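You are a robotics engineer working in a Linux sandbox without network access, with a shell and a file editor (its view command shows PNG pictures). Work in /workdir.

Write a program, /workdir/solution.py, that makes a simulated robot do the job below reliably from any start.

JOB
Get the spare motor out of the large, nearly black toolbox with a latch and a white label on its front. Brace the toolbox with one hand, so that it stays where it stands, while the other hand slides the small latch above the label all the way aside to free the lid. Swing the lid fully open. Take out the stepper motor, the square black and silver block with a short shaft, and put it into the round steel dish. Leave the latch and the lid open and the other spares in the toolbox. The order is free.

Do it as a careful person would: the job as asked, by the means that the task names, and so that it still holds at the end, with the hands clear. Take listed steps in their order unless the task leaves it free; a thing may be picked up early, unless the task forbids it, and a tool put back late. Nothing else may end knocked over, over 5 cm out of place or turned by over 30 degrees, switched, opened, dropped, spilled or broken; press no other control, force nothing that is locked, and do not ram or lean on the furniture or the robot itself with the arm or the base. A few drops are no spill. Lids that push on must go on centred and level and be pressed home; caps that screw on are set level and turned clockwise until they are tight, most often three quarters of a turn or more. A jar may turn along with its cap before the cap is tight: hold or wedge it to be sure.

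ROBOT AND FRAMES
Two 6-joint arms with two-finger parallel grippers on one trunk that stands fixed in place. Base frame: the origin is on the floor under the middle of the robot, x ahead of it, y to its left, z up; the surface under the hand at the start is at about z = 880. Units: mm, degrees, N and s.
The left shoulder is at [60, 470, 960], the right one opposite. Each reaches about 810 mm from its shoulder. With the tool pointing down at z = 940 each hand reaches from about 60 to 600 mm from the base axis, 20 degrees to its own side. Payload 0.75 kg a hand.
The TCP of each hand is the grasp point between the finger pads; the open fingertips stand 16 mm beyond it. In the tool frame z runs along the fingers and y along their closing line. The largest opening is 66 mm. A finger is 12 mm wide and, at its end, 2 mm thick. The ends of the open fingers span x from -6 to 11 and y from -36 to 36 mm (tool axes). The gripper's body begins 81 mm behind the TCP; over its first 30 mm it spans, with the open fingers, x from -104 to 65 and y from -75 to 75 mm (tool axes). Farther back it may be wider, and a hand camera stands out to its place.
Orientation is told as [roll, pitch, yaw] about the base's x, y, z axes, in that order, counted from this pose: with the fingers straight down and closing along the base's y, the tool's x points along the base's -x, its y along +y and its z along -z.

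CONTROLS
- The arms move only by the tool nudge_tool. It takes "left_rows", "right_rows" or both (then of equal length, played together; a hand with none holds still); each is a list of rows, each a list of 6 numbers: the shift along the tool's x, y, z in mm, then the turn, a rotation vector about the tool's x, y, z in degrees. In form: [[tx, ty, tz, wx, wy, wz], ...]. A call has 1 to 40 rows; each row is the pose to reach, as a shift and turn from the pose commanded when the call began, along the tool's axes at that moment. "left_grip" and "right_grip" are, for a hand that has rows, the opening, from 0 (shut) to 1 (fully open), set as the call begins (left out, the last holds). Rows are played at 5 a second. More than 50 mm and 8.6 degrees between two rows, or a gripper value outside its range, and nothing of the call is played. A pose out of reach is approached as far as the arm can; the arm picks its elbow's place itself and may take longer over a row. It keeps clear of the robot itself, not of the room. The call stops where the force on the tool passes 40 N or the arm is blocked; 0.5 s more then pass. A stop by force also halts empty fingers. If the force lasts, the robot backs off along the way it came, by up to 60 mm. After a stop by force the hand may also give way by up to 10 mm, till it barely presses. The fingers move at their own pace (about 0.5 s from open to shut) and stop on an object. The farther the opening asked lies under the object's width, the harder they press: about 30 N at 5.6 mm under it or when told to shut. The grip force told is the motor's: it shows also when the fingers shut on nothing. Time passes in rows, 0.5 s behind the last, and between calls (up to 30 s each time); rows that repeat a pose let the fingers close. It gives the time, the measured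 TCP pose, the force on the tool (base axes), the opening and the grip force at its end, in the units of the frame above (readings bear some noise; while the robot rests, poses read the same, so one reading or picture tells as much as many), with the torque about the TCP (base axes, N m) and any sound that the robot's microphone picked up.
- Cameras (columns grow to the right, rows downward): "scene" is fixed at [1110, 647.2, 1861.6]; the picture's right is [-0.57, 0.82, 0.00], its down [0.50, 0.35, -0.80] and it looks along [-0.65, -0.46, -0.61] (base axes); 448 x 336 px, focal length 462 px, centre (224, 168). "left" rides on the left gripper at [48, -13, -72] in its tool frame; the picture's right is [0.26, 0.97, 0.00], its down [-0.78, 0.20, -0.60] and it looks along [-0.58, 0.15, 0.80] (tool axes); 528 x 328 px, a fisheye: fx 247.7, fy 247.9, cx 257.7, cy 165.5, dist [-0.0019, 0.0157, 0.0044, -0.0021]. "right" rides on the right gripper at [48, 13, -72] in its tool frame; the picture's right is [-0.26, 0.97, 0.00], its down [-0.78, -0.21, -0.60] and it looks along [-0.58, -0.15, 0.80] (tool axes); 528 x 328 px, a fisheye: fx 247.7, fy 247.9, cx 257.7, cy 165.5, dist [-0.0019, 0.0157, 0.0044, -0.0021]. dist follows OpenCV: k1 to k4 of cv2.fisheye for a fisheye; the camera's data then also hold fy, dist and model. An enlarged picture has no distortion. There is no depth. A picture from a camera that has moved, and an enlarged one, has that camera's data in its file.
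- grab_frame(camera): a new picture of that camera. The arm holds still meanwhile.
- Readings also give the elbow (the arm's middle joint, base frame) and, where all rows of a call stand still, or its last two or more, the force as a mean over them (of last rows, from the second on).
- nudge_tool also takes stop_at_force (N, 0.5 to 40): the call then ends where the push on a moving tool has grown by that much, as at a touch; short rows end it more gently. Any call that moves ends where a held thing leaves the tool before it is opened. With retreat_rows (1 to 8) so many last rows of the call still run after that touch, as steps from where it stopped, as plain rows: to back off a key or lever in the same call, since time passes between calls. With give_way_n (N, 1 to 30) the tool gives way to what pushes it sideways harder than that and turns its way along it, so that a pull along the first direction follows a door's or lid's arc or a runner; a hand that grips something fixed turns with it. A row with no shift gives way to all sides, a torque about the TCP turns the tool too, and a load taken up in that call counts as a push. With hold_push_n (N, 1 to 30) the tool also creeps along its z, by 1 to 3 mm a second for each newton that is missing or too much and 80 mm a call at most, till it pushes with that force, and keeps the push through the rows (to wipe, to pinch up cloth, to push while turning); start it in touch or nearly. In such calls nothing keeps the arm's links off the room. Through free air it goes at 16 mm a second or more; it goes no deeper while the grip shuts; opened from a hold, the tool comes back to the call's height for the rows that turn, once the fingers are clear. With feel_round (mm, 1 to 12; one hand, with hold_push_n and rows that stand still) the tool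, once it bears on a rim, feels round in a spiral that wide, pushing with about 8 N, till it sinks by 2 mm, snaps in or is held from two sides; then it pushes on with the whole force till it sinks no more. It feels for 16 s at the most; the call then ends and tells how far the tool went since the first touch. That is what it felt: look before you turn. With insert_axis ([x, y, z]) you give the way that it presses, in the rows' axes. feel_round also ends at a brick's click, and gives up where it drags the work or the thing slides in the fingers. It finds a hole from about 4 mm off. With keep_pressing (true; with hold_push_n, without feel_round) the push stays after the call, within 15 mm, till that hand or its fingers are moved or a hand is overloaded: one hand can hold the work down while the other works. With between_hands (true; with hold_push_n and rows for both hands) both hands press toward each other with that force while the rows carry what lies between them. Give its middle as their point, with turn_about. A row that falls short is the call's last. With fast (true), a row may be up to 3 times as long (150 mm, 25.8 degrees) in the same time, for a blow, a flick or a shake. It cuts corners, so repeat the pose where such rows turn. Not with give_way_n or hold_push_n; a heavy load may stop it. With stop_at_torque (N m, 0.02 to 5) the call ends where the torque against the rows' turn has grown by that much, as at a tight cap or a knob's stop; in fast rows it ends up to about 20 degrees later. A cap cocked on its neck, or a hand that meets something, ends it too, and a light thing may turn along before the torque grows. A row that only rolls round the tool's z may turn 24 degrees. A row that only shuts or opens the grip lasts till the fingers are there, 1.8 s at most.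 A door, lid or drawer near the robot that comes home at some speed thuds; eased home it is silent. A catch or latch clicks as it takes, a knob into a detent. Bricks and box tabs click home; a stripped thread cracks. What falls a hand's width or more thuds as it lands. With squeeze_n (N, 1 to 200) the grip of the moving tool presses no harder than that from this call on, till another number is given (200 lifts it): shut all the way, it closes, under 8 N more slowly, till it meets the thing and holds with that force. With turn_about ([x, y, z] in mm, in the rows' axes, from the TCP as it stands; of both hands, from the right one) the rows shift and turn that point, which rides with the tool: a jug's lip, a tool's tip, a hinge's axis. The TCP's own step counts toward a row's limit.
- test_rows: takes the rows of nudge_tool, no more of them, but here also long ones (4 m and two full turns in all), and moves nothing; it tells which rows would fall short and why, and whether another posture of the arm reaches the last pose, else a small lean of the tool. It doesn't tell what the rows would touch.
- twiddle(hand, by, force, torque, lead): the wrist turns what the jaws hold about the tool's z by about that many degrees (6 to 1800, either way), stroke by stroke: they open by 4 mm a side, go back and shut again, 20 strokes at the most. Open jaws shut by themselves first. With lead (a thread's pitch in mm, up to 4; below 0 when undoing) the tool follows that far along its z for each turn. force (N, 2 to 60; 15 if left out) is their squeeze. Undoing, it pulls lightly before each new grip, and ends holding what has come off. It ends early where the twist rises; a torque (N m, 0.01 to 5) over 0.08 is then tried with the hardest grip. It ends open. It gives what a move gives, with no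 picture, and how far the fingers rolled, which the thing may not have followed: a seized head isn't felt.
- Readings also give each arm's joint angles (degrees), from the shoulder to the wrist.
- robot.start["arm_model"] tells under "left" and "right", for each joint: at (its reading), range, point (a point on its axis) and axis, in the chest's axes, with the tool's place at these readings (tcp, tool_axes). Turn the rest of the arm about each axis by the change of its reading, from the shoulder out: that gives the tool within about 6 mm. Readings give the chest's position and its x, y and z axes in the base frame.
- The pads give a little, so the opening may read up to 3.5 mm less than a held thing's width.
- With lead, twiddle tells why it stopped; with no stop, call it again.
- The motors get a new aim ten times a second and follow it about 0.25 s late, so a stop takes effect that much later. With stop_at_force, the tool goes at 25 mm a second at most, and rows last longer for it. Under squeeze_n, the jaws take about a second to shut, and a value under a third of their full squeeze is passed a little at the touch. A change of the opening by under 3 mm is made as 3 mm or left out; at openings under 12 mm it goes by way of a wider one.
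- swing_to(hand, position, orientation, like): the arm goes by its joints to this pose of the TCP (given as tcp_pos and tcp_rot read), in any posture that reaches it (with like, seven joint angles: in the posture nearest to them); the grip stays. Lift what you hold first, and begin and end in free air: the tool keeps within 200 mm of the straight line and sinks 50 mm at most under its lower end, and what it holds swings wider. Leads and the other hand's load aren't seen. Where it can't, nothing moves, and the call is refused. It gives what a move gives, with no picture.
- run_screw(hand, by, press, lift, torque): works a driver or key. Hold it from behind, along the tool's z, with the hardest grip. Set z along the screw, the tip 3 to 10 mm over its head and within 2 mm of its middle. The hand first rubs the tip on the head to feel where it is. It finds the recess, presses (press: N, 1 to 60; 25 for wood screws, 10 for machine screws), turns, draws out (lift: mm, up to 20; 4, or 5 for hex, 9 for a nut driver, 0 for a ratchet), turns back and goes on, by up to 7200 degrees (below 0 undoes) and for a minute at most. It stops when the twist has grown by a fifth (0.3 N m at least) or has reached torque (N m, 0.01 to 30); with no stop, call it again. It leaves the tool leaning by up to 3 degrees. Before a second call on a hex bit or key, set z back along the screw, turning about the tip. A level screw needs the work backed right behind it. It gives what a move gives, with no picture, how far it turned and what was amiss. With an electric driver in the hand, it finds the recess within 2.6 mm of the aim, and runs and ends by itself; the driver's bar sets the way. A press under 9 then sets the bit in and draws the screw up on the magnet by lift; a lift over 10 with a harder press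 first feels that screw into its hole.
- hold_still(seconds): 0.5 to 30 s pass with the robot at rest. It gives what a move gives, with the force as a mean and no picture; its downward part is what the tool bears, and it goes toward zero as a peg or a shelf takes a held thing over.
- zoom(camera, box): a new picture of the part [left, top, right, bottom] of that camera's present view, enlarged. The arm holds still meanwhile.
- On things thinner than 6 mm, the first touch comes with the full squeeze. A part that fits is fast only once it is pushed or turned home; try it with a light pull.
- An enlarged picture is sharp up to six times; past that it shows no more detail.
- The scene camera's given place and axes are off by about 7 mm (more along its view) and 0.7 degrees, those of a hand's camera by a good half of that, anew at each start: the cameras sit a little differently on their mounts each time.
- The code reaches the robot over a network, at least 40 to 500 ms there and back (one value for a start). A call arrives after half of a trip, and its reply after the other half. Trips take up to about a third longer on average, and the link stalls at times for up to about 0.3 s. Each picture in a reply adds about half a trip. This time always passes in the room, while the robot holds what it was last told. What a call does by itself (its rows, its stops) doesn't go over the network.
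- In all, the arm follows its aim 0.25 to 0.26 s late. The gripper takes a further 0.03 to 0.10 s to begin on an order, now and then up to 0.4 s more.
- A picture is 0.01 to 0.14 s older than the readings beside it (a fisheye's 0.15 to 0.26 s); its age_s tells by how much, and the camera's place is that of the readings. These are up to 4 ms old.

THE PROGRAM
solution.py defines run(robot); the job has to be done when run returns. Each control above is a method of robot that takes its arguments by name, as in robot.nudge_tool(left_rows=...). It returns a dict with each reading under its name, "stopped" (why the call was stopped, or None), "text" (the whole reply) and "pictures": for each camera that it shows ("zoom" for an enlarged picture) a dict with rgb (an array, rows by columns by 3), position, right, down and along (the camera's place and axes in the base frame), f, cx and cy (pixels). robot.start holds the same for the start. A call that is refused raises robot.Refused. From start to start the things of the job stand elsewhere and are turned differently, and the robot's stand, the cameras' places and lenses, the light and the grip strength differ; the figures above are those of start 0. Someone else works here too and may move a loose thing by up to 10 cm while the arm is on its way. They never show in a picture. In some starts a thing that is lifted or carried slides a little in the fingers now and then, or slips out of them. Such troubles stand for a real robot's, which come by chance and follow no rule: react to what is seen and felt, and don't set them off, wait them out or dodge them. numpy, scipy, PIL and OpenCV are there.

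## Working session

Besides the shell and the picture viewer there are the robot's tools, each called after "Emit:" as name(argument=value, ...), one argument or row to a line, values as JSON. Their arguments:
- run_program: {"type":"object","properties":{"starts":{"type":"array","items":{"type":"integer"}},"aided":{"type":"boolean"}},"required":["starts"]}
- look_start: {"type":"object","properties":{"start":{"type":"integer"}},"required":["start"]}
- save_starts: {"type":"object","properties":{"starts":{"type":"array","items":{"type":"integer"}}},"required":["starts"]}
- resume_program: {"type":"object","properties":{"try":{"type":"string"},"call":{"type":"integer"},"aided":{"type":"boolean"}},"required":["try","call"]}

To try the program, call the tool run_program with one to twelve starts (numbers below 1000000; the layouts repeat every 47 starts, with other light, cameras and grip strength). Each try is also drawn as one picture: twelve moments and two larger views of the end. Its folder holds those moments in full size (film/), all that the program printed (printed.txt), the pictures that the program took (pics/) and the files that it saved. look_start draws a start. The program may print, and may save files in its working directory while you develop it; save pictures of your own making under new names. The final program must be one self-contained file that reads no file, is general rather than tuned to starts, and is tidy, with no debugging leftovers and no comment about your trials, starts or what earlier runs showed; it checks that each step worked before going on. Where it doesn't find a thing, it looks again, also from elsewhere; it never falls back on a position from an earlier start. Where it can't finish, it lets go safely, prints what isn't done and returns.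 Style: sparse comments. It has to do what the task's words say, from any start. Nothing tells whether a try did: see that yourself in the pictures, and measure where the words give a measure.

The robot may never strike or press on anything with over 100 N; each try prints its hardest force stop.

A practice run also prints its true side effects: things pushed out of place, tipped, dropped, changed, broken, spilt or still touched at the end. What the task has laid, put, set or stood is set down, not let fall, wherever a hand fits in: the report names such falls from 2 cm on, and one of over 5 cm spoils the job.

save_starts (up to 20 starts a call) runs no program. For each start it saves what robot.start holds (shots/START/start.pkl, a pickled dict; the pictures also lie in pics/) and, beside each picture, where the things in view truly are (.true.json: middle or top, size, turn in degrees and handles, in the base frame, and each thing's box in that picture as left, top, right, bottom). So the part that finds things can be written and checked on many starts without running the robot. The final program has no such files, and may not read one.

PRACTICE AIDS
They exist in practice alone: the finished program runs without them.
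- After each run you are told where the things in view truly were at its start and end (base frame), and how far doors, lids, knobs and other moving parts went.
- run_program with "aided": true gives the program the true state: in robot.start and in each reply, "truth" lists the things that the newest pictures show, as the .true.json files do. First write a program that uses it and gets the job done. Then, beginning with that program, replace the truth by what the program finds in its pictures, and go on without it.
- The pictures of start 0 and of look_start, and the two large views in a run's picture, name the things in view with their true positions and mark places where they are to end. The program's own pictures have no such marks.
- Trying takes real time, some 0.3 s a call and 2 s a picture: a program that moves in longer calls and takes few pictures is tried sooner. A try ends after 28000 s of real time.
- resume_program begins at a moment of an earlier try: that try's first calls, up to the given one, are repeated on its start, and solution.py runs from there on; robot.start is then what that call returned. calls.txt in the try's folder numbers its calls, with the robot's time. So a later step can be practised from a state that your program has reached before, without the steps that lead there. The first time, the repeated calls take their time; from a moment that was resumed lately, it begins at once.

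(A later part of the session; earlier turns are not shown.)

```bash
cd /workdir && cat src/e_things.py && cat src/i_main.py src/x1.py src/x2.py src/y6.py
```

```text
# ---------------------------------------------------------------- the toolbox (x along it, front toward -y)

BODY = ((-115, -63, 0), (115, 67, 88))
LID = ((-115, -63, 88), (115, 67, 105))
LID_OUTLINE = ((-115, -63, 88), (115, 67, 98))
WALLS = (((-115, -63, 0), (-112, 67, 88)), ((112, -63, 0), (115, 67, 88)), ((-115, -63, 0), (115, -60, 88)),
         ((-115, 64, 0), (115, 67, 88)), ((-7, -63, 0), (-3, 67, 66)))
FLOOR = 3.0
FITTINGS = ((-86, -78, 73), (37, -63, 96))
HINGE = np.array([0, 69.6, 88])
LABEL = np.array([[-35, -63.2, 53.6], [35, -63.2, 53.6], [35, -63.2, 33.6], [-35, -63.2, 33.6]])
RIDGE_HALF, LATCH_TRAVEL, LID_OPEN = 2.2, 26.0, 96.0
BENCH = grid(np.arange(180, 760, 12), np.arange(-450, 560, 12), [TABLE])
BACKDROP = [block(pose(), low, (1200, y, z)) for low, y, z in  # the printer's open door, the printer, low clutter
            (((650, -900, TABLE), -285, 1260), ((780, -900, TABLE), 100, 1300), ((715, -900, TABLE), 700, 945))]
REVERSED = flat_pose(0, 4, 180, 0)


def near(T, reach, step=12):
    offsets = grid(np.arange(-reach, reach + 1, step), np.arange(-reach, reach + 1, step), [0])
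    return (*T[:2, 3], TABLE) + offsets[np.linalg.norm(offsets, axis=1) <= reach + step / 2]


def lid_pose(angle):
    return placed(turn(-angle * X), HINGE, HINGE)


def box_edges(lid, spacing):
    return np.r_[cuboid_edges(*BODY, spacing), moved(lid_pose(lid), cuboid_edges(*LID_OUTLINE, spacing))]


def box_corners(lid):
    return np.r_[corners(*BODY), apply(lid_pose(lid), corners(*LID))]


def silhouette(view, box, lid):
    edges = box_edges(lid, 9)
    solids = [block(np.eye(4), *BODY), block(lid_pose(lid), *LID_OUTLINE)]
    return edges[~blocked(apply(inv(box), view.camera[:3, 3]), edges[:, 0] + 1.5 * edges[:, 2], solids)]


def search_box(view, lid, places, yaws):
    """The likeliest poses of a dark shape like the toolbox, best first."""
    tone = view.against_wood[0]
    unlike = np.maximum(view.woody, ramp(tone, -0.3, 0))
    edges = box_edges(lid, 55) if lid else cuboid_edges(BODY[0], LID_OUTLINE[1], 45)
    core = grid(np.linspace(-90, 90, 5), (-38, 0, 42), (30, 70))
    places = places[view.at(unlike, places + 50 * Z, 0) < 0.8]
    found = []
    for yaw in yaws * bool(len(places)):
        R = turn(yaw * Z)
        inside, outside, middle = (view.at(unlike, places[:, None] + points @ R.T, unseen) for points, unseen in
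                                   ((edges[:, 0] - 11 * edges[:, 2], 0.1), (edges[:, 0] + 13 * edges[:, 2], 0), (core, 0.2)))
        score = (outside * (1 - inside)).mean(1) - 0.8 * inside.mean(1) - 0.5 * middle.mean(1)
        found += [(score[k], flat_pose(*places[k, :2], yaw)) for k in np.argsort(-score)[:3]]
    best = []
    for _, box in sorted(found, key=lambda item: -item[0]):
        if all(gap(box, other)[0] > 40 or abs(wrap(yaw_of(box) - yaw_of(other), 180)) > 25 for other in best):
            best.append(box)
    return best[:3]


def fit_box(view, box, lid):
    """Fit the toolbox's outline. Gives the share of the outline that is seen and fits, and the pose."""
    middle = pose(p=(0, 0, 60))
    start, x, scale = box @ middle, np.zeros(6), view.scale(box[:3, 3])
    for reaches in ((28, 20), (14, 9), (6, 4)):
        edges = moved(inv(middle), silhouette(view, nudged(start, x) @ inv(middle), lid))
        x, shown, good = fit_edges(view, lambda x: moved(nudged(start, x), edges), x, [40, 40, 20, 1.2, 1.2, 10],
                                   scale * np.array(reaches), 0.18, max(1.5, 3 * scale), "glow")
    return share(shown, good), nudged(start, x) @ inv(middle)


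def box_evidence(view, box, lid):
    """How much of the outline lies on a step from dark to bright, less what has wood on its inside."""
    edges = moved(box, silhouette(view, box, lid))
    good = on_steps(view, edges, 0.18, max(1.5, 3 * view.scale(box[:3, 3])), "glow")[1]
    return good.sum() - 2 * view.at(view.woody, edges[:, 0] - 7 * edges[:, 2], 0).sum()


def fit_body(view, box, lid, pivot):
    """Fit the outline of the open toolbox's body, given the true height of a point in it."""
    start, x, scale = pose(box[:3, :3], pivot), np.zeros(6), view.scale(pivot)
    solids, edges = [block(box, *BODY), block(box @ lid_pose(lid), *LID)], moved(box, cuboid_edges(*BODY, 4))
    clear = [~blocked(view.camera[:3, 3], edges[:, 0] + d * edges[:, 2], solids) for d in (1.5, 7)]
    edges = moved(inv(start), edges[clear[0] & clear[1]])
    x, shown, good = fit_edges(view, lambda x: moved(nudged(start, x), edges), x, [12, 12, 0.05, 0.12, 0.12, 4],
                               scale * np.array([13, 9, 5, 3, 2]), 0.18, max(1.5, 1.5 * scale), "glow")
    return good.sum() / (shown.sum() + 8), nudged(start, x) @ inv(start) @ box


def find_box(view, lid, places, yaws):
    fits = [fit_box(view, box, lid) for box in search_box(view, lid, places, list(yaws))]
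    return max(fits, key=lambda fit: fit[0], default=(0.0, None))


def rim_edges():
    """The rim of the shut lid, but for the stretches with latch, lip and hinges."""
    top = np.array([[-113, -61, 96], [113, -61, 96], [113, 65, 96], [-113, 65, 96]])
    rim = np.concatenate([edge(a, b, out, n) for a, b, out, n in zip(top, np.roll(top, -1, 0), (-Y, X, Y, -X), (36, 22, 36, 22))])
    x, y = rim[:, 0, 0], rim[:, 0, 1]
    return rim[~((y == -61) & (x > -88) & (x < 15) | (y == 65) & (np.abs(np.abs(x) - 70) < 18))]


def find_rim(view, box):
    """The shut toolbox by its grey lid; seen from above, its sides mirror the wood. The camera's height is nearly known."""
    rim, scale, camera = rim_edges(), view.scale(box[:3, 3]), shifted(view.camera, -DROOP * Z)
    places, yaws, scores, fits = near(box, 66, 6), yaw_of(box) + np.arange(-12, 13, 3), [], []
    for yaw in yaws:
        inside, outside = (view.at(view.colour, places[:, None] + (rim[::2, 0] + d * rim[::2, 2]) @ turn(yaw * Z).T, np.nan) for d in (-9, 9))
        scores.append(np.nan_to_num(outside - inside, nan=15).mean(1) / 60)

    def seen(x):
        return view.camera @ inv(nudged(camera, x)) @ box

    for guess in peaks(np.array(scores), places, yaws, 360, 5):
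        start = box @ inv(guess) @ view.camera
        x = np.r_[start[:3, 3] - view.camera[:3, 3], rotvec(start[:3, :3] @ camera[:3, :3].T)]
        for reaches, spread in (((20, 12), [30, 30, 10, 4, 4, 5]), ((7, 4, 3), [20, 20, 2, 3, 3, 4])):
            x, shown, good = fit_edges(view, lambda x: moved(seen(x), rim), x, spread, scale * np.array(reaches), 0.15, max(1.5, 2.5 * scale), "colour")
        fits.append((share(shown, good), seen(x)))
    return max(fits, key=lambda fit: fit[0])


def levelled(view, seen):
    """A thing's pose on the table, with the camera turned so that the thing stands level."""
    seen = placed(turn(np.degrees(np.cross(seen[:3, 2], Z))), view.camera[:3, 3], view.camera[:3, 3]) @ seen
    return flat_pose(*seen[:2, 3], yaw_of(seen))


def label_evidence(view, box):
    """Above zero where the label is seen in its place, below where it should be and is not."""
    middle = apply(box, LABEL.mean(0))
    on, beside = (view.at(view.tone, apply(box, grid(xs, [-63], (40, 44, 48))), np.nan)
                  for xs in (np.arange(-24, 25, 8), (-85, -70, -55, 55, 70, 85)))
    if unit(view.camera[:3, 3] - middle) @ -box[:3, 1] < 0.25 or np.isnan(on).mean() > 0.3 or np.isnan(beside).mean() > 0.6:
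        return 0.0
    return np.nanpercentile(on, 70) - np.nanmedian(beside) - 0.55


def find_label(view, box):
    """The toolbox's pose as its label shows it, or None."""
    want = view.project(apply(box, LABEL))
    area = cv2.contourArea(want.astype(np.float32))
    low, high = np.percentile(view.tone, [10, 99.5])
    quads = []
    for level in (0.3, 0.45, 0.6, 0.75, 0.88):
        bright = ((view.tone > low + level * (high - low)) & (view.hidden == 0)).astype(np.uint8)
        for contour in cv2.findContours(bright, cv2.RETR_LIST, cv2.CHAIN_APPROX_SIMPLE)[0]:
            hull = cv2.convexHull(contour)
            if len(hull) >= 4 and 0.4 * area < cv2.contourArea(contour) < 2.5 * area:
                quad = cv2.approxPolyN(hull, 4).reshape(-1, 2).astype(float)
                quads += [np.roll(q, k, 0) for q in (quad, quad[::-1]) for k in range(4) if len(q) == 4]
    quads.sort(key=lambda q: np.abs(q - q.mean(0) - want + want.mean(0)).mean())
    middle = LABEL.mean(0)
    label, shape = box @ pose(p=middle), LABEL - middle
    edges = outline(shape, (24, 12, 24, 12))
    starts = [least_squares(lambda x: np.r_[(view.project(apply(nudged(label, x), shape)) - quad).ravel(), x[3:] / 3], np.zeros(6)).x
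              for quad in quads[:4]]
    for x, reaches in [(x, (6, 3, 2)) for x in starts] + [(np.zeros(6), (24, 12, 6, 3, 2))]:
        x, shown, good = fit_edges(view, lambda x: moved(nudged(label, x), edges), x, [200, 200, 200, 8, 8, 8], reaches, 0.25)
        if good.sum() > 0.88 * shown.sum() and min(side.sum() for side in np.split(good, (24, 36, 60))) >= 3:
            return nudged(label, x) @ pose(p=-middle)
    return None


def latch_scores(view, box, offsets):
    def at(image, points):
        return view.at(image, apply(box, offsets[:, None, None] * X + points), np.nan)

    score = 0
    for x, y, low, high in ((-11, -73.5, 74, 94), (11, -73.5, 74, 94), (-11, -69.5, 78, 91), (-2.2, -73.5, 76, 90), (-2.2, -78.5, 76, 90),
                            (2.2, -78.5, 76, 90)):
        line = grid([x], [y], np.arange(low, high))
        aside = 1.5 * X / np.linalg.norm(np.diff(view.project(apply(box, [line[0], line[0] + X])), axis=0))
        score += np.minimum(np.abs(np.nan_to_num(at(view.tone, line + aside) - at(view.tone, line - aside)).mean(1)), 0.2)
    for z in (73, 94.5):
        line = grid(np.arange(-10, 11), [-73.5], [z])
        score += np.minimum(np.abs(np.nan_to_num(at(view.tone, line + 1.5 * Z) - at(view.tone, line - 1.5 * Z))), 0.25).mean(1)
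    face = at(view.tone / 2 - 2 * view.warmth, np.r_[grid(np.arange(-10, 11), [-73.5], np.arange(75, 96, 2)), grid([-11], [-72, -71], np.arange(75, 95))])
    return score + np.nan_to_num(np.clip(face - np.nanmedian(face), -0.3, 0.3)).mean(1)


def latch_offset(view, box):
    """How far the latch stands aside, from the edges of its paler, bluer plate and of its thumb ridge."""
    offsets = np.arange(-2, LATCH_TRAVEL + 3, 0.25)
    return offsets[latch_scores(view, box, offsets).argmax()]


# ---------------------------------------------------------------- the dish

DISH_RADIUS, DISH_HEIGHT, DISH_FLOOR = 75.0, 42.0, 11.0


def search_rim(view, place):
    """The place near this one where the dish's rim meets the most contrast."""
    spots, rim = np.concatenate([near(pose(p=place), 30, 3) + dz * Z for dz in (-11, 0, 11)]), circle(DISH_RADIUS, DISH_HEIGHT, 48)
    aside = max(2.5, 1.5 / view.scale(place)) * rim[:, 2]
    tone, warmth = (view.at(image, spots[:, None] + rim[:, 0] + aside, np.nan) - view.at(image, spots[:, None] + rim[:, 0] - aside, np.nan)
                    for image in (view.tone, view.warmth))
    return spots[np.nan_to_num(np.clip(np.abs(tone) + 2 * warmth, 0, 0.4), nan=0.15).mean(1).argmax()]


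def find_dish(view, places):
    """A grey round thing with the dish's rim. Gives the share of the rim that fits, and the dish's place."""
    tone, warmth = view.against_wood
    steel = ramp(-warmth, 0.06, 0.22) * ramp(tone, -1.0, -0.6)
    inside = np.concatenate([circle(r, DISH_HEIGHT, n)[:, 0] for r, n in ((20, 6), (42, 12), (62, 18))])
    around = circle(DISH_RADIUS + 17, DISH_HEIGHT, 24)[:, 0]
    score = view.at(steel, places[:, None] + inside, 0.3).mean(1) - view.at(steel, places[:, None] + around, 0.2).mean(1)
    rim, fits = circle(DISH_RADIUS - 0.5, DISH_HEIGHT, 72), [(0.0, None)]
    for _ in range(4):
        place = places[score.argmax()]
        if score.max() < 0.22:
            break
        score[np.linalg.norm(places - place, axis=1) < 45] = 0
        scale = view.scale(place)
        for start, reaches in ((pose(p=place), (14, 8, 4, 2)), (pose(p=search_rim(view, place)), (6, 4, 2))):
            x, shown, good = fit_edges(view, lambda x: moved(nudged(start, x), rim), np.zeros(6), [40, 40, 6, 1, 1, 0.1],
                                       scale * np.array(reaches), 0.08, max(1.5, 2.5 * scale), "relief")
            fits.append((share(shown, good), nudged(start, x)))
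    return max(fits, key=lambda fit: fit[0])


# ---------------------------------------------------------------- the job

LID_ANGLES = [LID_OPEN, 80, 62, 44, 22, 0]
SETBACKS, STEPS = 13, 90


class Job(Fetcher):
    def __init__(self, robot):
        super().__init__(robot)
        self.surveyed = self.opened = False

    def undone(self):
        states = {"the latch is not aside": self.unlatched, "the lid is not fully open": self.opened,
                  "the motor is not in the dish": self.laid and self.motor is not None and self.in_dish()}
        return [text for text, done in states.items() if not done]

    def take_stock(self):
        if DEBUG: stage('survey')
        for hand in self.hands:
            self.calibrate(hand)
        self.survey(LID_ANGLES if self.lid_tries else [0])
        self.unlatched &= self.lid > 0 or not self.lid_tries
        self.surveyed, self.opened = True, self.lid == LID_OPEN
        if DEBUG: check(self)

    def step(self):
        if self.grasp:
            self.put()
        elif not self.surveyed:
            self.take_stock()
        elif not self.unlatched:
            self.slide_latch()
        elif not self.opened:
            self.open_lid()
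            self.take_stock()
            if not self.opened:
                raise Failed("the lid did not come fully open")
        elif self.motor is None:
            self.seek()
        else:
            self.pick()

    def recover(self):
        """Set the motor down if it is held, get clear of things, and forget what may have changed."""
        self.surveyed = False
        if self.grasp:
            hand = self.grasp.hand
            hand.hold(hand.q)
            try:
                self.check_hold()
            except Lost:
                self.trace = apply(hand.tool @ self.grasp.held, MOTOR_MIDDLE)
                self.let_go()
        self.withdraw()
        if self.grasp:
            self.put_aside()
        self.motor = None
        for hand in self.hands:
            self.park(hand)

    def work(self):
        troubles = (Failed, self.robot.Refused)
        for _ in range(STEPS):
            if self.surveyed and not self.undone() or self.setbacks > SETBACKS:
                break
            try:
                self.step()
            except troubles as trouble:
                print("Setback:", trouble)
                self.setbacks += 1
                for _ in range(3):
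                    with contextlib.suppress(*troubles):
                        self.recover()
                        break
        if self.grasp:
            with contextlib.suppress(*troubles):
                self.put_aside()
        for hand in self.hands:
            with contextlib.suppress(*troubles):
                self.park(hand)
        print("Not done: " + "; ".join(self.undone()) if self.undone() else "Done: the toolbox is open and the motor is in the dish.")


def run(robot):
    Job(robot).work()

DEBUG=True
LOG=[];KEPT=[];JOB=None;STAGE=['start']
np.set_printoptions(suppress=True,precision=2,linewidth=170)
def describe(R):
    z=R[:,2];az=math.degrees(math.atan2(z[1],z[0]));dip=math.degrees(math.asin(np.clip(-z[2],-1,1)))
    return round(az),round(dip),round(rotvec(aimed(az,dip).T@R)[2])
TRUTH={};FIRST={}
def note(reply):
    for t in reply.get('truth') or []: TRUTH[t['name']]=t;FIRST.setdefault(t['name'],t)
def true_box():
    if 'spares case' not in TRUTH: return ''
    a,b=FIRST['spares case'],TRUTH['spares case'];d=turn(-a['yaw']*Z)@np.subtract(b['centre'],a['centre'])
    return 'T %.0f %.0f %.0f L%s'%(d[0],d[1],wrap(b['yaw']-a['yaw']),TRUTH.get('spares case latch',{}).get('now'))
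def log(h,reply):
    note(reply)
    LOG.append((h.name,h.q,h.ik(h.aim,h.q),h.lead.copy(),h.force,reply[h.name+'_ft_torque'],reply['stopped']))
    if reply['stopped'] or 'short' in reply['text'] or reply.get('sound'): print('REPLY',h.name,reply['stopped'],reply.get('sound'),h.width,h.force)
def keep(h,view,reply):
    note(reply)
    KEPT.append(dict(stage=STAGE[0],hand=h.name if h else 'scene',pic=reply['pictures'].get('zoom') or reply['pictures']['scene'],camera=view.camera,hidden=view.hidden.copy(),tool=h.tool if h else None,reading=h.reading if h else None,width=h.width if h else None,truth=reply.get('truth'),box=JOB.box,dish=JOB.dish,lid=JOB.lid,qs=[k.q for k in JOB.hands]))
def stage(s): STAGE[0]=s;print('==',s)
def dump():
    import pickle,zlib
    for k in KEPT:
        k['pic']=dict(k['pic']);k['pic']['rgb']=cv2.imencode('.png',np.asarray(k['pic']['rgb']))[1];k['hidden']=cv2.imencode('.png',k['hidden'])[1]
    pickle.dump(KEPT,open('kept.pkl','wb'));pickle.dump(LOG,open('log.pkl','wb'))
SETBACKS=9
def prime(robot):
    r=robot.hold_still(seconds=0.5);r['pictures']={n:robot.grab_frame(camera=n)['pictures'][n] for n in('left','right')};robot.start=r
def check(j):
    print('SURVEY box',j.box[:2,3].round(),round(yaw_of(j.box)),'dish',j.dish[:2,3].round(),'lid',j.lid)
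def sighted(j,quality,motor):
    print('  motor', round(quality, 2), round(tilt_of(motor)), apply(inv(j.box), apply(motor,MOTOR_MIDDLE)).round(1), round(wrap(yaw_of(motor) - yaw_of(j.box), 360 if lying(motor) else 90)))
def run(robot):
    import io,contextlib,traceback
    global JOB
    buf=io.StringIO()
    with contextlib.redirect_stdout(buf):
        try: JOB=Job(robot);JOB.work()
        except Exception as e: traceback.print_exc(file=buf);print(repr(e))
        finally: dump()
    s=buf.getvalue();open('out.txt','w').write(s);L=s.splitlines();print('|'.join([l[:60] for l in L[:-1] if l.startswith('Setback')]+L[-1:]))

def step(self):
    if self.unlatched: self.setbacks=99
    else: old(self)
old=Job.step;Job.step=step;SETBACKS=1
```

```bash
cd /workdir && cat src/b_arm.py && cat bl.py t86.py t87.py kept.py lt.py
```

```text
# ---------------------------------------------------------------- arms

UPPER_ARM, UPPER_BEND, FOREARM, HAND = math.hypot(60, 300), math.atan2(60, 300), 300.0, 200.0
JOINT_LOW = np.array([-175, -104, 2, -175, -105, -175.0])
JOINT_HIGH = np.array([175, 70, 178, 175, 126, 175.0])
FRICTION = np.array([0.16, 1.05, 0.46, 0.18, 0.27, 0.18])
STIFFNESS = np.array([2.8, 3.8, 6.5, 0.9, 1.8, 0.15])  # N m a degree
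WOBBLE = np.array([0.15, 0.3, 0.2, 0.3, 0.3, 0.4])
TOOL_DOWN = np.diag([-1.0, 1.0, -1.0])
OPEN, STRETCHED = 66.0, 52.0


def rot_z(a):
    c, s = math.cos(a), math.sin(a)
    return np.array([[c, -s, 0], [s, c, 0], [0, 0, 1]])


def rot_y(a):
    c, s = math.cos(a), math.sin(a)
    return np.array([[c, 0, s], [0, 1, 0], [-s, 0, c]])


def awkward(q):
    """Cost of a posture: near a joint's limit, a stretched elbow or a straight wrist."""
    if q is None:
        return math.inf
    room = np.minimum(q - JOINT_LOW, JOINT_HIGH - q).min()
    if room < 6 or q[2] < 26 or q[4] < 11:
        return math.inf
    overs = (20 - room) / 10, (58 - q[2]) / 14, (41 - q[2]) / 3.5, (35 - q[4]) / 12, (abs(q[3]) - 110) / 40
    return sum(max(0.0, over) ** 2 for over in overs)


class Linkage:
    """Kinematics of one arm; side is 1 for the right arm and -1 for its mirror image."""

    def __init__(self, side):
        self.side = side
        self.shoulder = np.array([60.0, -470.0 * side, 960.0])

    def links(self, q):
        q = np.radians(q)
        waist = rot_z(self.side * q[0])
        elbow = self.shoulder + UPPER_ARM * (waist @ rot_y(q[1] + UPPER_BEND))[:, 2]
        fore = waist @ rot_y(q[1] + q[2])
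        wrist = elbow + FOREARM * fore[:, 2]
        R = fore @ rot_z(self.side * q[3]) @ rot_y(q[4]) @ rot_z(self.side * q[5])
        return elbow, wrist, pose(R, wrist + HAND * R[:, 2])

    def fk(self, q):
        return self.links(q)[2]

    def ik(self, T, near=None):
        """Joint angles for a tool pose, elbow up, or None where it is too far."""
        w = T[:3, 3] - HAND * T[:3, 2] - self.shoulder
        c = (w @ w - UPPER_ARM ** 2 - FOREARM ** 2) / (2 * UPPER_ARM * FOREARM)
        if abs(c) > 1:
            return None
        waist, bend = math.atan2(w[1], w[0]), math.acos(c)
        lean = math.atan2(math.hypot(w[0], w[1]), w[2]) - math.atan2(FOREARM * math.sin(bend), UPPER_ARM + FOREARM * c)
        M = (rot_z(waist) @ rot_y(lean + bend)).T @ T[:3, :3]
        pitch = math.acos(max(-1, min(1, M[2, 2])))
        both = [np.degrees([self.side * waist, lean - UPPER_BEND, bend + UPPER_BEND,
                            self.side * math.atan2(k * M[1, 2], k * M[0, 2]), k * pitch,
                            self.side * math.atan2(k * M[2, 1], -k * M[2, 0])]) for k in (1, -1)]
        return both[0] if near is None else min(both, key=lambda q: np.abs(wrap(q - near)[3:5]).sum())

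    def bearing(self, point):
        return math.degrees(math.atan2(point[1] - self.shoulder[1], point[0] - self.shoulder[0]))

    def sag(self, q):
        """How far each joint hangs from its command, friction aside."""
        elbow, wrist, T = self.links(q)
        out = heading(self.side * q[0])
        e, w, t = (out @ (p - self.shoulder) / 1000 for p in (elbow, wrist, T[:3, 3]))
        return np.array([0, 3.6 * e + 1.2 * (t - w) + 0.82, 0.3, 0, 0.7 * (t - w), 0])

    def levers(self, q, point):
        """Metres that this point of the tool moves for a radian of each joint."""
        at = apply(self.fk(q), point)
        return np.array([apply(self.fk(q + d), point) - at for d in 0.01 * np.eye(6)]) / math.radians(0.01) / 1000

    def give(self, q, point):
        """Degrees that each joint gives way for a newton at this point of the tool."""
        return self.levers(q, point) / STIFFNESS[:, None]


class Arm(Linkage):
    """One arm, steered in true coordinates, with its sag and joint friction allowed for."""

    def __init__(self, robot, name):
        super().__init__(1 if name == "right" else -1)
        self.robot, self.name, self.partner = robot, name, None
        self.bias, self.friction, self.lead = np.zeros(6), FRICTION.copy(), np.zeros(6)
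        self.error_place, self.error_turn = np.eye(4), np.eye(3)
        self.read(robot.start)
        self.aim = self.reading
        self.opening, self.pressing = OPEN, False

    def read(self, reply):
        R = Rotation.from_euler("xyz", reply[self.name + "_tcp_rot"], degrees=True).as_matrix() @ TOOL_DOWN
        self.reading = pose(R, reply[self.name + "_tcp_pos"])
        joints = np.delete(np.array(reply[self.name + "_joint angles"], float), 2)
        q = self.ik(self.reading, joints)
        self.q = joints if q is None or np.abs(q - joints).max() > 3 else q
        self.width = reply[self.name + "_width"]
        self.force = np.array(reply[self.name + "_ft_force"], float)

    @property
    def tool(self):
        return self.as_true(self.reading)

    @property
    def swivelling(self):
        return not self.lead[1:3].any()

    def locate(self, tool):
        """Take the tool's true pose from a picture. A part of its error in heading is the whole arm's, and turns its moves."""
        self.error_turn = tool[:3, :3] @ self.reading[:3, :3].T
        self.error_place = placed(turn(rotvec(self.error_turn) * (0.25, 0.25, 0.6)), self.reading[:3, 3], tool[:3, 3])

    def as_true(self, T):
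        return pose(self.error_turn @ T[:3, :3], apply(self.error_place, T[:3, 3]))

    def as_read(self, T):
        return pose(self.error_turn.T @ T[:3, :3], (T[:3, 3] - self.error_place[:3, 3]) @ self.error_place[:3, :3])

    def posture(self, T):
        return self.ik(self.as_read(T))

    def effort(self, poses):
        postures = [self.posture(T) for T in poses]
        worst = max(map(awkward, postures))
        return worst if worst == math.inf or np.abs(np.diff(postures, axis=0)).max(initial=0) < 150 else math.inf

    def eased(self, T, pivot):
        """The pose, leant back toward the shoulder about a point as far as the arm needs."""
        axis = np.cross(heading(self.bearing(pivot)), Z)
        leant = {angle: placed(turn(angle * axis), pivot, pivot) @ T for angle in range(0, 41, 4)}
        return leant[min(leant, key=lambda angle: self.effort([leant[angle]]) + (angle / 9) ** 2)]

    def felt(self, point, direction):
        """How hard this point of the tool pushes along a direction, from how far the joints are held back."""
        held = wrap(self.ik(self.aim, self.q) - self.q) + self.sag(self.q) - self.bias - self.lead * self.friction
        give = self.give(self.q, point) @ direction / WOBBLE * (self.lead != 0)
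        return give @ (held / WOBBLE) / (give @ give)

    def play(self, aims, **options):
        """Send commanded poses as rows."""
        for first in range(0, len(aims), 40):
            part = aims[first:first + 40]
            steps = [inv(self.aim) @ T for T in part]
            rows = [[float(v) for v in (*S[:3, 3], *rotvec(S[:3, :3]))] for S in steps]
            reply = self.robot.nudge_tool(**{self.name + "_rows": rows, self.name + "_grip": self.opening / OPEN}, **options)
            self.read(reply)
            self.partner.read(reply)
            self.aim = part[-1]
            if DEBUG: log(self, reply)
            if reply["stopped"]:
                self.aim, self.partner.aim = self.reading, self.partner.reading
                raise Stopped(reply["stopped"])

    def send(self, path):
        """Command these joint positions, one a row where a row can take it."""
        aims, last = [], self.aim
        for q in path:
            T = self.fk(np.clip(q, np.maximum(JOINT_LOW, [-180, -180, 17, -180, -180, -180]) + 1, JOINT_HIGH - 1))
            far, angle = gap(last, T)
            n = int(max(far / 48, angle / 8.2)) + 1
            aims += [blend(last, T, (k + 1) / n) for k in range(n)]
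            last = T
        self.play(aims)

    def hold(self, q, load=0):
        self.lead = np.zeros(6)
        self.send([q - self.sag(q) + self.bias + load] * 2)

    def drive(self, path, load=None, resumes=2):
        """Follow joint positions, leading each joint by its friction.
        In touch with something, a load is given; in free air, the miss at the end corrects the model.
        A stretched arm reads its own friction as a large force, so it goes on after such a stop."""
        led, first = [], self.q
        for before, q in zip([first, *path], path):
            self.lead = np.clip(self.lead + (q - before) / 0.06, -1, 1)
            led.append(q - self.sag(q) + self.lead * self.friction + self.bias + (0 if load is None else load))
        try:
            self.send(led)
        except Stopped as stop:
            if not resumes or self.q[2] > STRETCHED or self.partner.pressing or "force" not in str(stop):
                raise
            return self.drive(path[np.abs(path - self.q).max(1).argmin():], load, resumes - 1)
        if load is None:
            miss = np.clip(path[-1] - self.q, -1, 1)
            telling = (np.abs(self.lead) == 1) & ((miss * self.lead > 0) | ((self.q - first) * self.lead > 0.1))
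            self.bias = np.clip(self.bias + 0.5 * miss * telling, -2, 2)
            self.friction = np.clip(self.friction + 0.2 * miss * telling * self.lead, 0.5 * FRICTION, 1.5 * FRICTION)

    def line(self, targets, pace):
        """Joint positions along straight lines through true poses; pace is mm a row."""
        path, last, q = [], self.reading, self.q
        for target in targets:
            target = self.as_read(target)
            far, angle = gap(last, target)
            n = int(max(far / pace, angle / min(6.0, pace / 2))) + 1
            for k in range(n):
                q = self.ik(blend(last, target, (k + 1) / n), q)
                if q is None or (q < JOINT_LOW).any() or (q > JOINT_HIGH).any():
                    raise NoWay(f"the {self.name} hand cannot reach")
                path.append(q)
            last = target
        return path

    def move(self, *targets, pace=15.0, load=None):
        self.drive(self.line(targets, pace), load)

    def swivel(self, point, target, load):
        """Move a point of the tool a little way by waist and wrist alone.
        Shoulder and elbow are left to their friction, which in motion makes up most of the force reading."""
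        light = np.array([1, 0, 0, 1, 1, 0])
        kept = self.ik(self.aim, self.q) - self.lead * self.friction
        levers = 1000 * np.radians(self.levers(self.q, point)) * light[:, None]
        step = levers @ np.linalg.solve(levers.T @ levers + 0.1 * np.eye(3), apply(self.as_read(target), point) - apply(self.reading, point))
        step /= max(1.0, np.abs(step).max() / 1.5)
        self.lead = light * np.clip(self.lead + step / 0.06, -1, 1)
        self.send([np.where(light, self.q + step - self.sag(self.q) + self.lead * self.friction + self.bias + load, kept)])

    def settle(self, target, within=1.5, pace=15.0):
        """Move through free air, and correct until the reading is on the target."""
        for _ in range(4):
            self.move(target, pace=pace)
            if DEBUG>1: print('   settle', (self.tool - target)[:3, 3].round(1))
            if gap(self.tool, target)[0] < within:
                break

    def touch_down(self, target, spare):
        """Sink in short steps, from above the target to at most so far below it, until something bears the tool."""
        self.move(shifted(target, 24 * Z))
        self.move(shifted(target, 12 * Z), pace=6)
        heights = [self.tool[2, 3]]
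        for rise in np.arange(8, -spare - 8, -4):
            self.move(shifted(target, rise * Z), pace=5, load=0)
            heights.append(self.tool[2, 3])
            if DEBUG>1: print('   touch', rise, (self.tool - target)[:3, 3].round(1))
            if len(heights) > 2 and heights[-3] - heights[-1] < 3 and heights[-1] - target[2, 3] - rise > 5:
                return True
        return False

    def grip(self, opening, rows=3, **options):
        self.opening = opening
        self.play([self.aim] * rows, **options)
exec(open('kept.py').read())
def load():
    R=sum([pickle.load(open(f,'rb')) for f in sorted(glob.glob('braces*.pkl'))],[])
    for k in R:
        for j in (k,k['first']):
            j['pic']['rgb']=cv2.imdecode(j['pic']['rgb'],1);j['view']=View(j['pic'],j['camera']);j['view'].hidden=cv2.imdecode(j['hidden'],0)
    return R
def tile(k,seen,text,w=300,edges=None):
    view=k['view'];s=2
    im=cv2.resize(bright(view.rgb),None,fx=s,fy=s,interpolation=cv2.INTER_CUBIC)
    e=moved(seen,silhouette(view,seen,0));sh,g=on_steps(view,e,0.18,max(1.5,3*view.scale(seen[:3,3])),'glow')
    uv=view.project(apply(seen,box_corners(0)))*s;c=(uv.max(0)+uv.min(0))/2;h=np.ptp(uv,axis=0).max()*0.62
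    r=max(1,round(h/170))
    draw(im,view,e[g,0],(0,255,0),s,r);draw(im,view,e[~g,0],(255,0,0),s,r)
    if edges is not None: draw(im,view,moved(seen,edges)[:,0],(0,200,255),s,r)
    im=cv2.resize(cv2.getRectSubPix(im,(int(2*h),int(2*h)),tuple(map(float,c))),(w,w),interpolation=cv2.INTER_AREA)
    cv2.putText(im,text,(2,12),0,0.42,(0,0,255),1,cv2.LINE_AA);return im
def sheet(ims,cols=6,out='m.png'):
    ims=ims+[ims[0]*0]*(-len(ims)%cols)
    cv2.imwrite(out,np.vstack([np.hstack(ims[i:i+cols]) for i in range(0,len(ims),cols)])[...,::-1])
exec(open('bl.py').read());exec(open('rim.py').read())
R=load()
L=[30,30,20,4,4,5];M=[30,30,10,4,4,5]
T=[20,20,2,3,3,4]
V={'loose2':((L,L),2,2,None),'looseF':((L,L),1.5,3,(10,6,4)),'looseF1':((L,L),0.5,2,(10,6,4)),'rb4':((M,T),2,4,None),'ref':((M,T),1.5,3,(10,6,4))}
res={};RZ=96
for name,(sp,RI,RB,FOOT) in V.items():
    out=[]
    for k in R:
        view,box=k['view'],k['box']
        view.camera=k['reading']@inv(k['tool'])@k['camera']
        q,seen,x=find_lid(view,box,sp)
        out.append((k['st'],q,x,seen,k,apply(inv(box),apply(seen,(-72,-36,105)))))
    res[name]=out
    A=np.array([np.r_[o[2],o[1]] for o in out]);print(name,np.median(A,0),A.std(0),np.sort(A[:,6])[:8])
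ref=np.array([o[5] for o in res['ref']])
for name in res:
    d=np.array([o[5] for o in res[name]])-ref;print(name,d.std(0),np.abs(d).max(0))
out=res['ref'];d=np.linalg.norm(np.array([o[5] for o in res['rb4']])-ref,axis=1)
order=list(dict.fromkeys(list(np.argsort(-d)[:10])+list(np.argsort([o[1] for o in out])[:5])+list(np.argsort([-np.sum(np.square(o[2]/(12,12,4,2.3,2.3,2.3))) for o in out])[:12])))[:20]
sheet([tile(o[4],o[3],'%s %.2f %s'%(o[0],o[1],o[2].round()),w=360,edges=rim_edges()) for o in [out[i] for i in order]],5)
exec(open('bl.py').read());exec(open('rim.py').read())
R=[k for k in load() if k['st'] not in('42','143','236','120','496','102','103','104')]
CON=0.11;LIDO=((-114.5,-62.5,94),(114.5,66.5,97.5));rows=[]
for k in R:
    view,box=k['view'],k['box'];view.camera=k['reading']@inv(k['tool'])@k['camera']
    q,seen,x=find_lid(view,box,([30,30,8,4,4,5],[15,15,2,2,2,3]))
    t,w=view.against_wood;eye=apply(inv(seen),view.camera[:3,3])
    f=lambda P:[np.nanmedian(view.at(i,apply(seen,P),np.nan)) for i in (t,w)]
    top=f(grid(range(-108,109,12),(-55,59),[98]))
    for P,off in((grid([-115],range(-40,41,10),(30,50,70)),-eye[0]-115),(grid([115],range(-40,41,10),(30,50,70)),eye[0]-115),(grid(range(-90,91,10),[67],(30,50,70)),eye[1]-67)):
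        if off>35: rows.append([off,*top,*f(P)])
A=np.array(rows);A=A[np.argsort(A[:,0])]
for part in np.array_split(A,5): print(np.nanpercentile(part,[10,50,90],axis=0).T.round(2).tolist())
import pickle,cv2,numpy as np,glob,re
exec(open('/workdir/solution.py').read())
DEBUG=False
def kept(folder):
    K=pickle.load(open(folder+'/kept.pkl','rb'))
    for k in K:
        k['pic']['rgb']=cv2.imdecode(k['pic']['rgb'],1);k['view']=View(k['pic'],k['camera']);k['view'].hidden=cv2.imdecode(k['hidden'],0)
        k['T']={t['name']:t for t in k['truth'] or []};k['folder']=folder
    return K
def bright(im,top=None,g=.6):
    im=np.asarray(im,np.float32);return np.ascontiguousarray((np.clip(im/(top or 255),0,1)**g*255).astype(np.uint8))
def draw(im,view,pts,col=(255,0,0),s=1,r=1):
    for u in view.project(np.reshape(pts,(-1,3))):
        if np.abs(u).max()<5000: cv2.circle(im,tuple(((u+.5)*s*16-8).round().astype(int)),r*16,col,-1,cv2.LINE_AA,4)
    return im
from mont import mont
import sys,glob,re
full='-v' in sys.argv
for f in sorted(sum([glob.glob('runs/%s*/out.txt'%a) for a in sys.argv[1:] if a!='-v'],[])):
    s=open(f).read();print('#',f[5:-8],re.search(r'^latch .*',s,re.M)[0] if re.search(r'^latch .*',s,re.M) else '')
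    o=''
    for l in s.split('== lid')[0].splitlines():
        w=l.split()
        if l.startswith('   latch'):
            if full: o+='%s/%s/%s %s %s %s %s %s; '%(w[1],w[2][1:],w[3],w[4],w[5],w[10],w[12],w[-1])
            last=l;rs.append(int(re.sub(r'\D','',w[5])));n+=1;sw+='S' in w[5];Fs.append(float(w[4][1:]));br.append(int(w[12][1:]))
        elif 'latch start' in l: rs=[];n=sw=0;Fs=[];br=[];o+='\n  ' if full else ''
        elif l.startswith('  offset'):
            if o or 'rs' in dir() and rs: o+=' {n%d S%d F%.0f r%d b%d}'%(n,sw,max(Fs or [0]),max(rs or [0]),max(br or [0])) if 'rs' in dir() and rs else '';rs=[]
            o+=' ['+' '.join(w[1:])+']'
        elif l.startswith('REPLY'): o+=' STOP-'+w[1]
        elif l.startswith('Setback'): o+=' <'+l[9:45]+'>'
        elif l.startswith('   bear'): o+=' bear(%s)'%' '.join(l.split('T')[0].split()[1:])
        elif l.startswith('    lean') and full: o+=' '+''.join(l.split('lean')[1:]).strip()
    print('  ',o)
```

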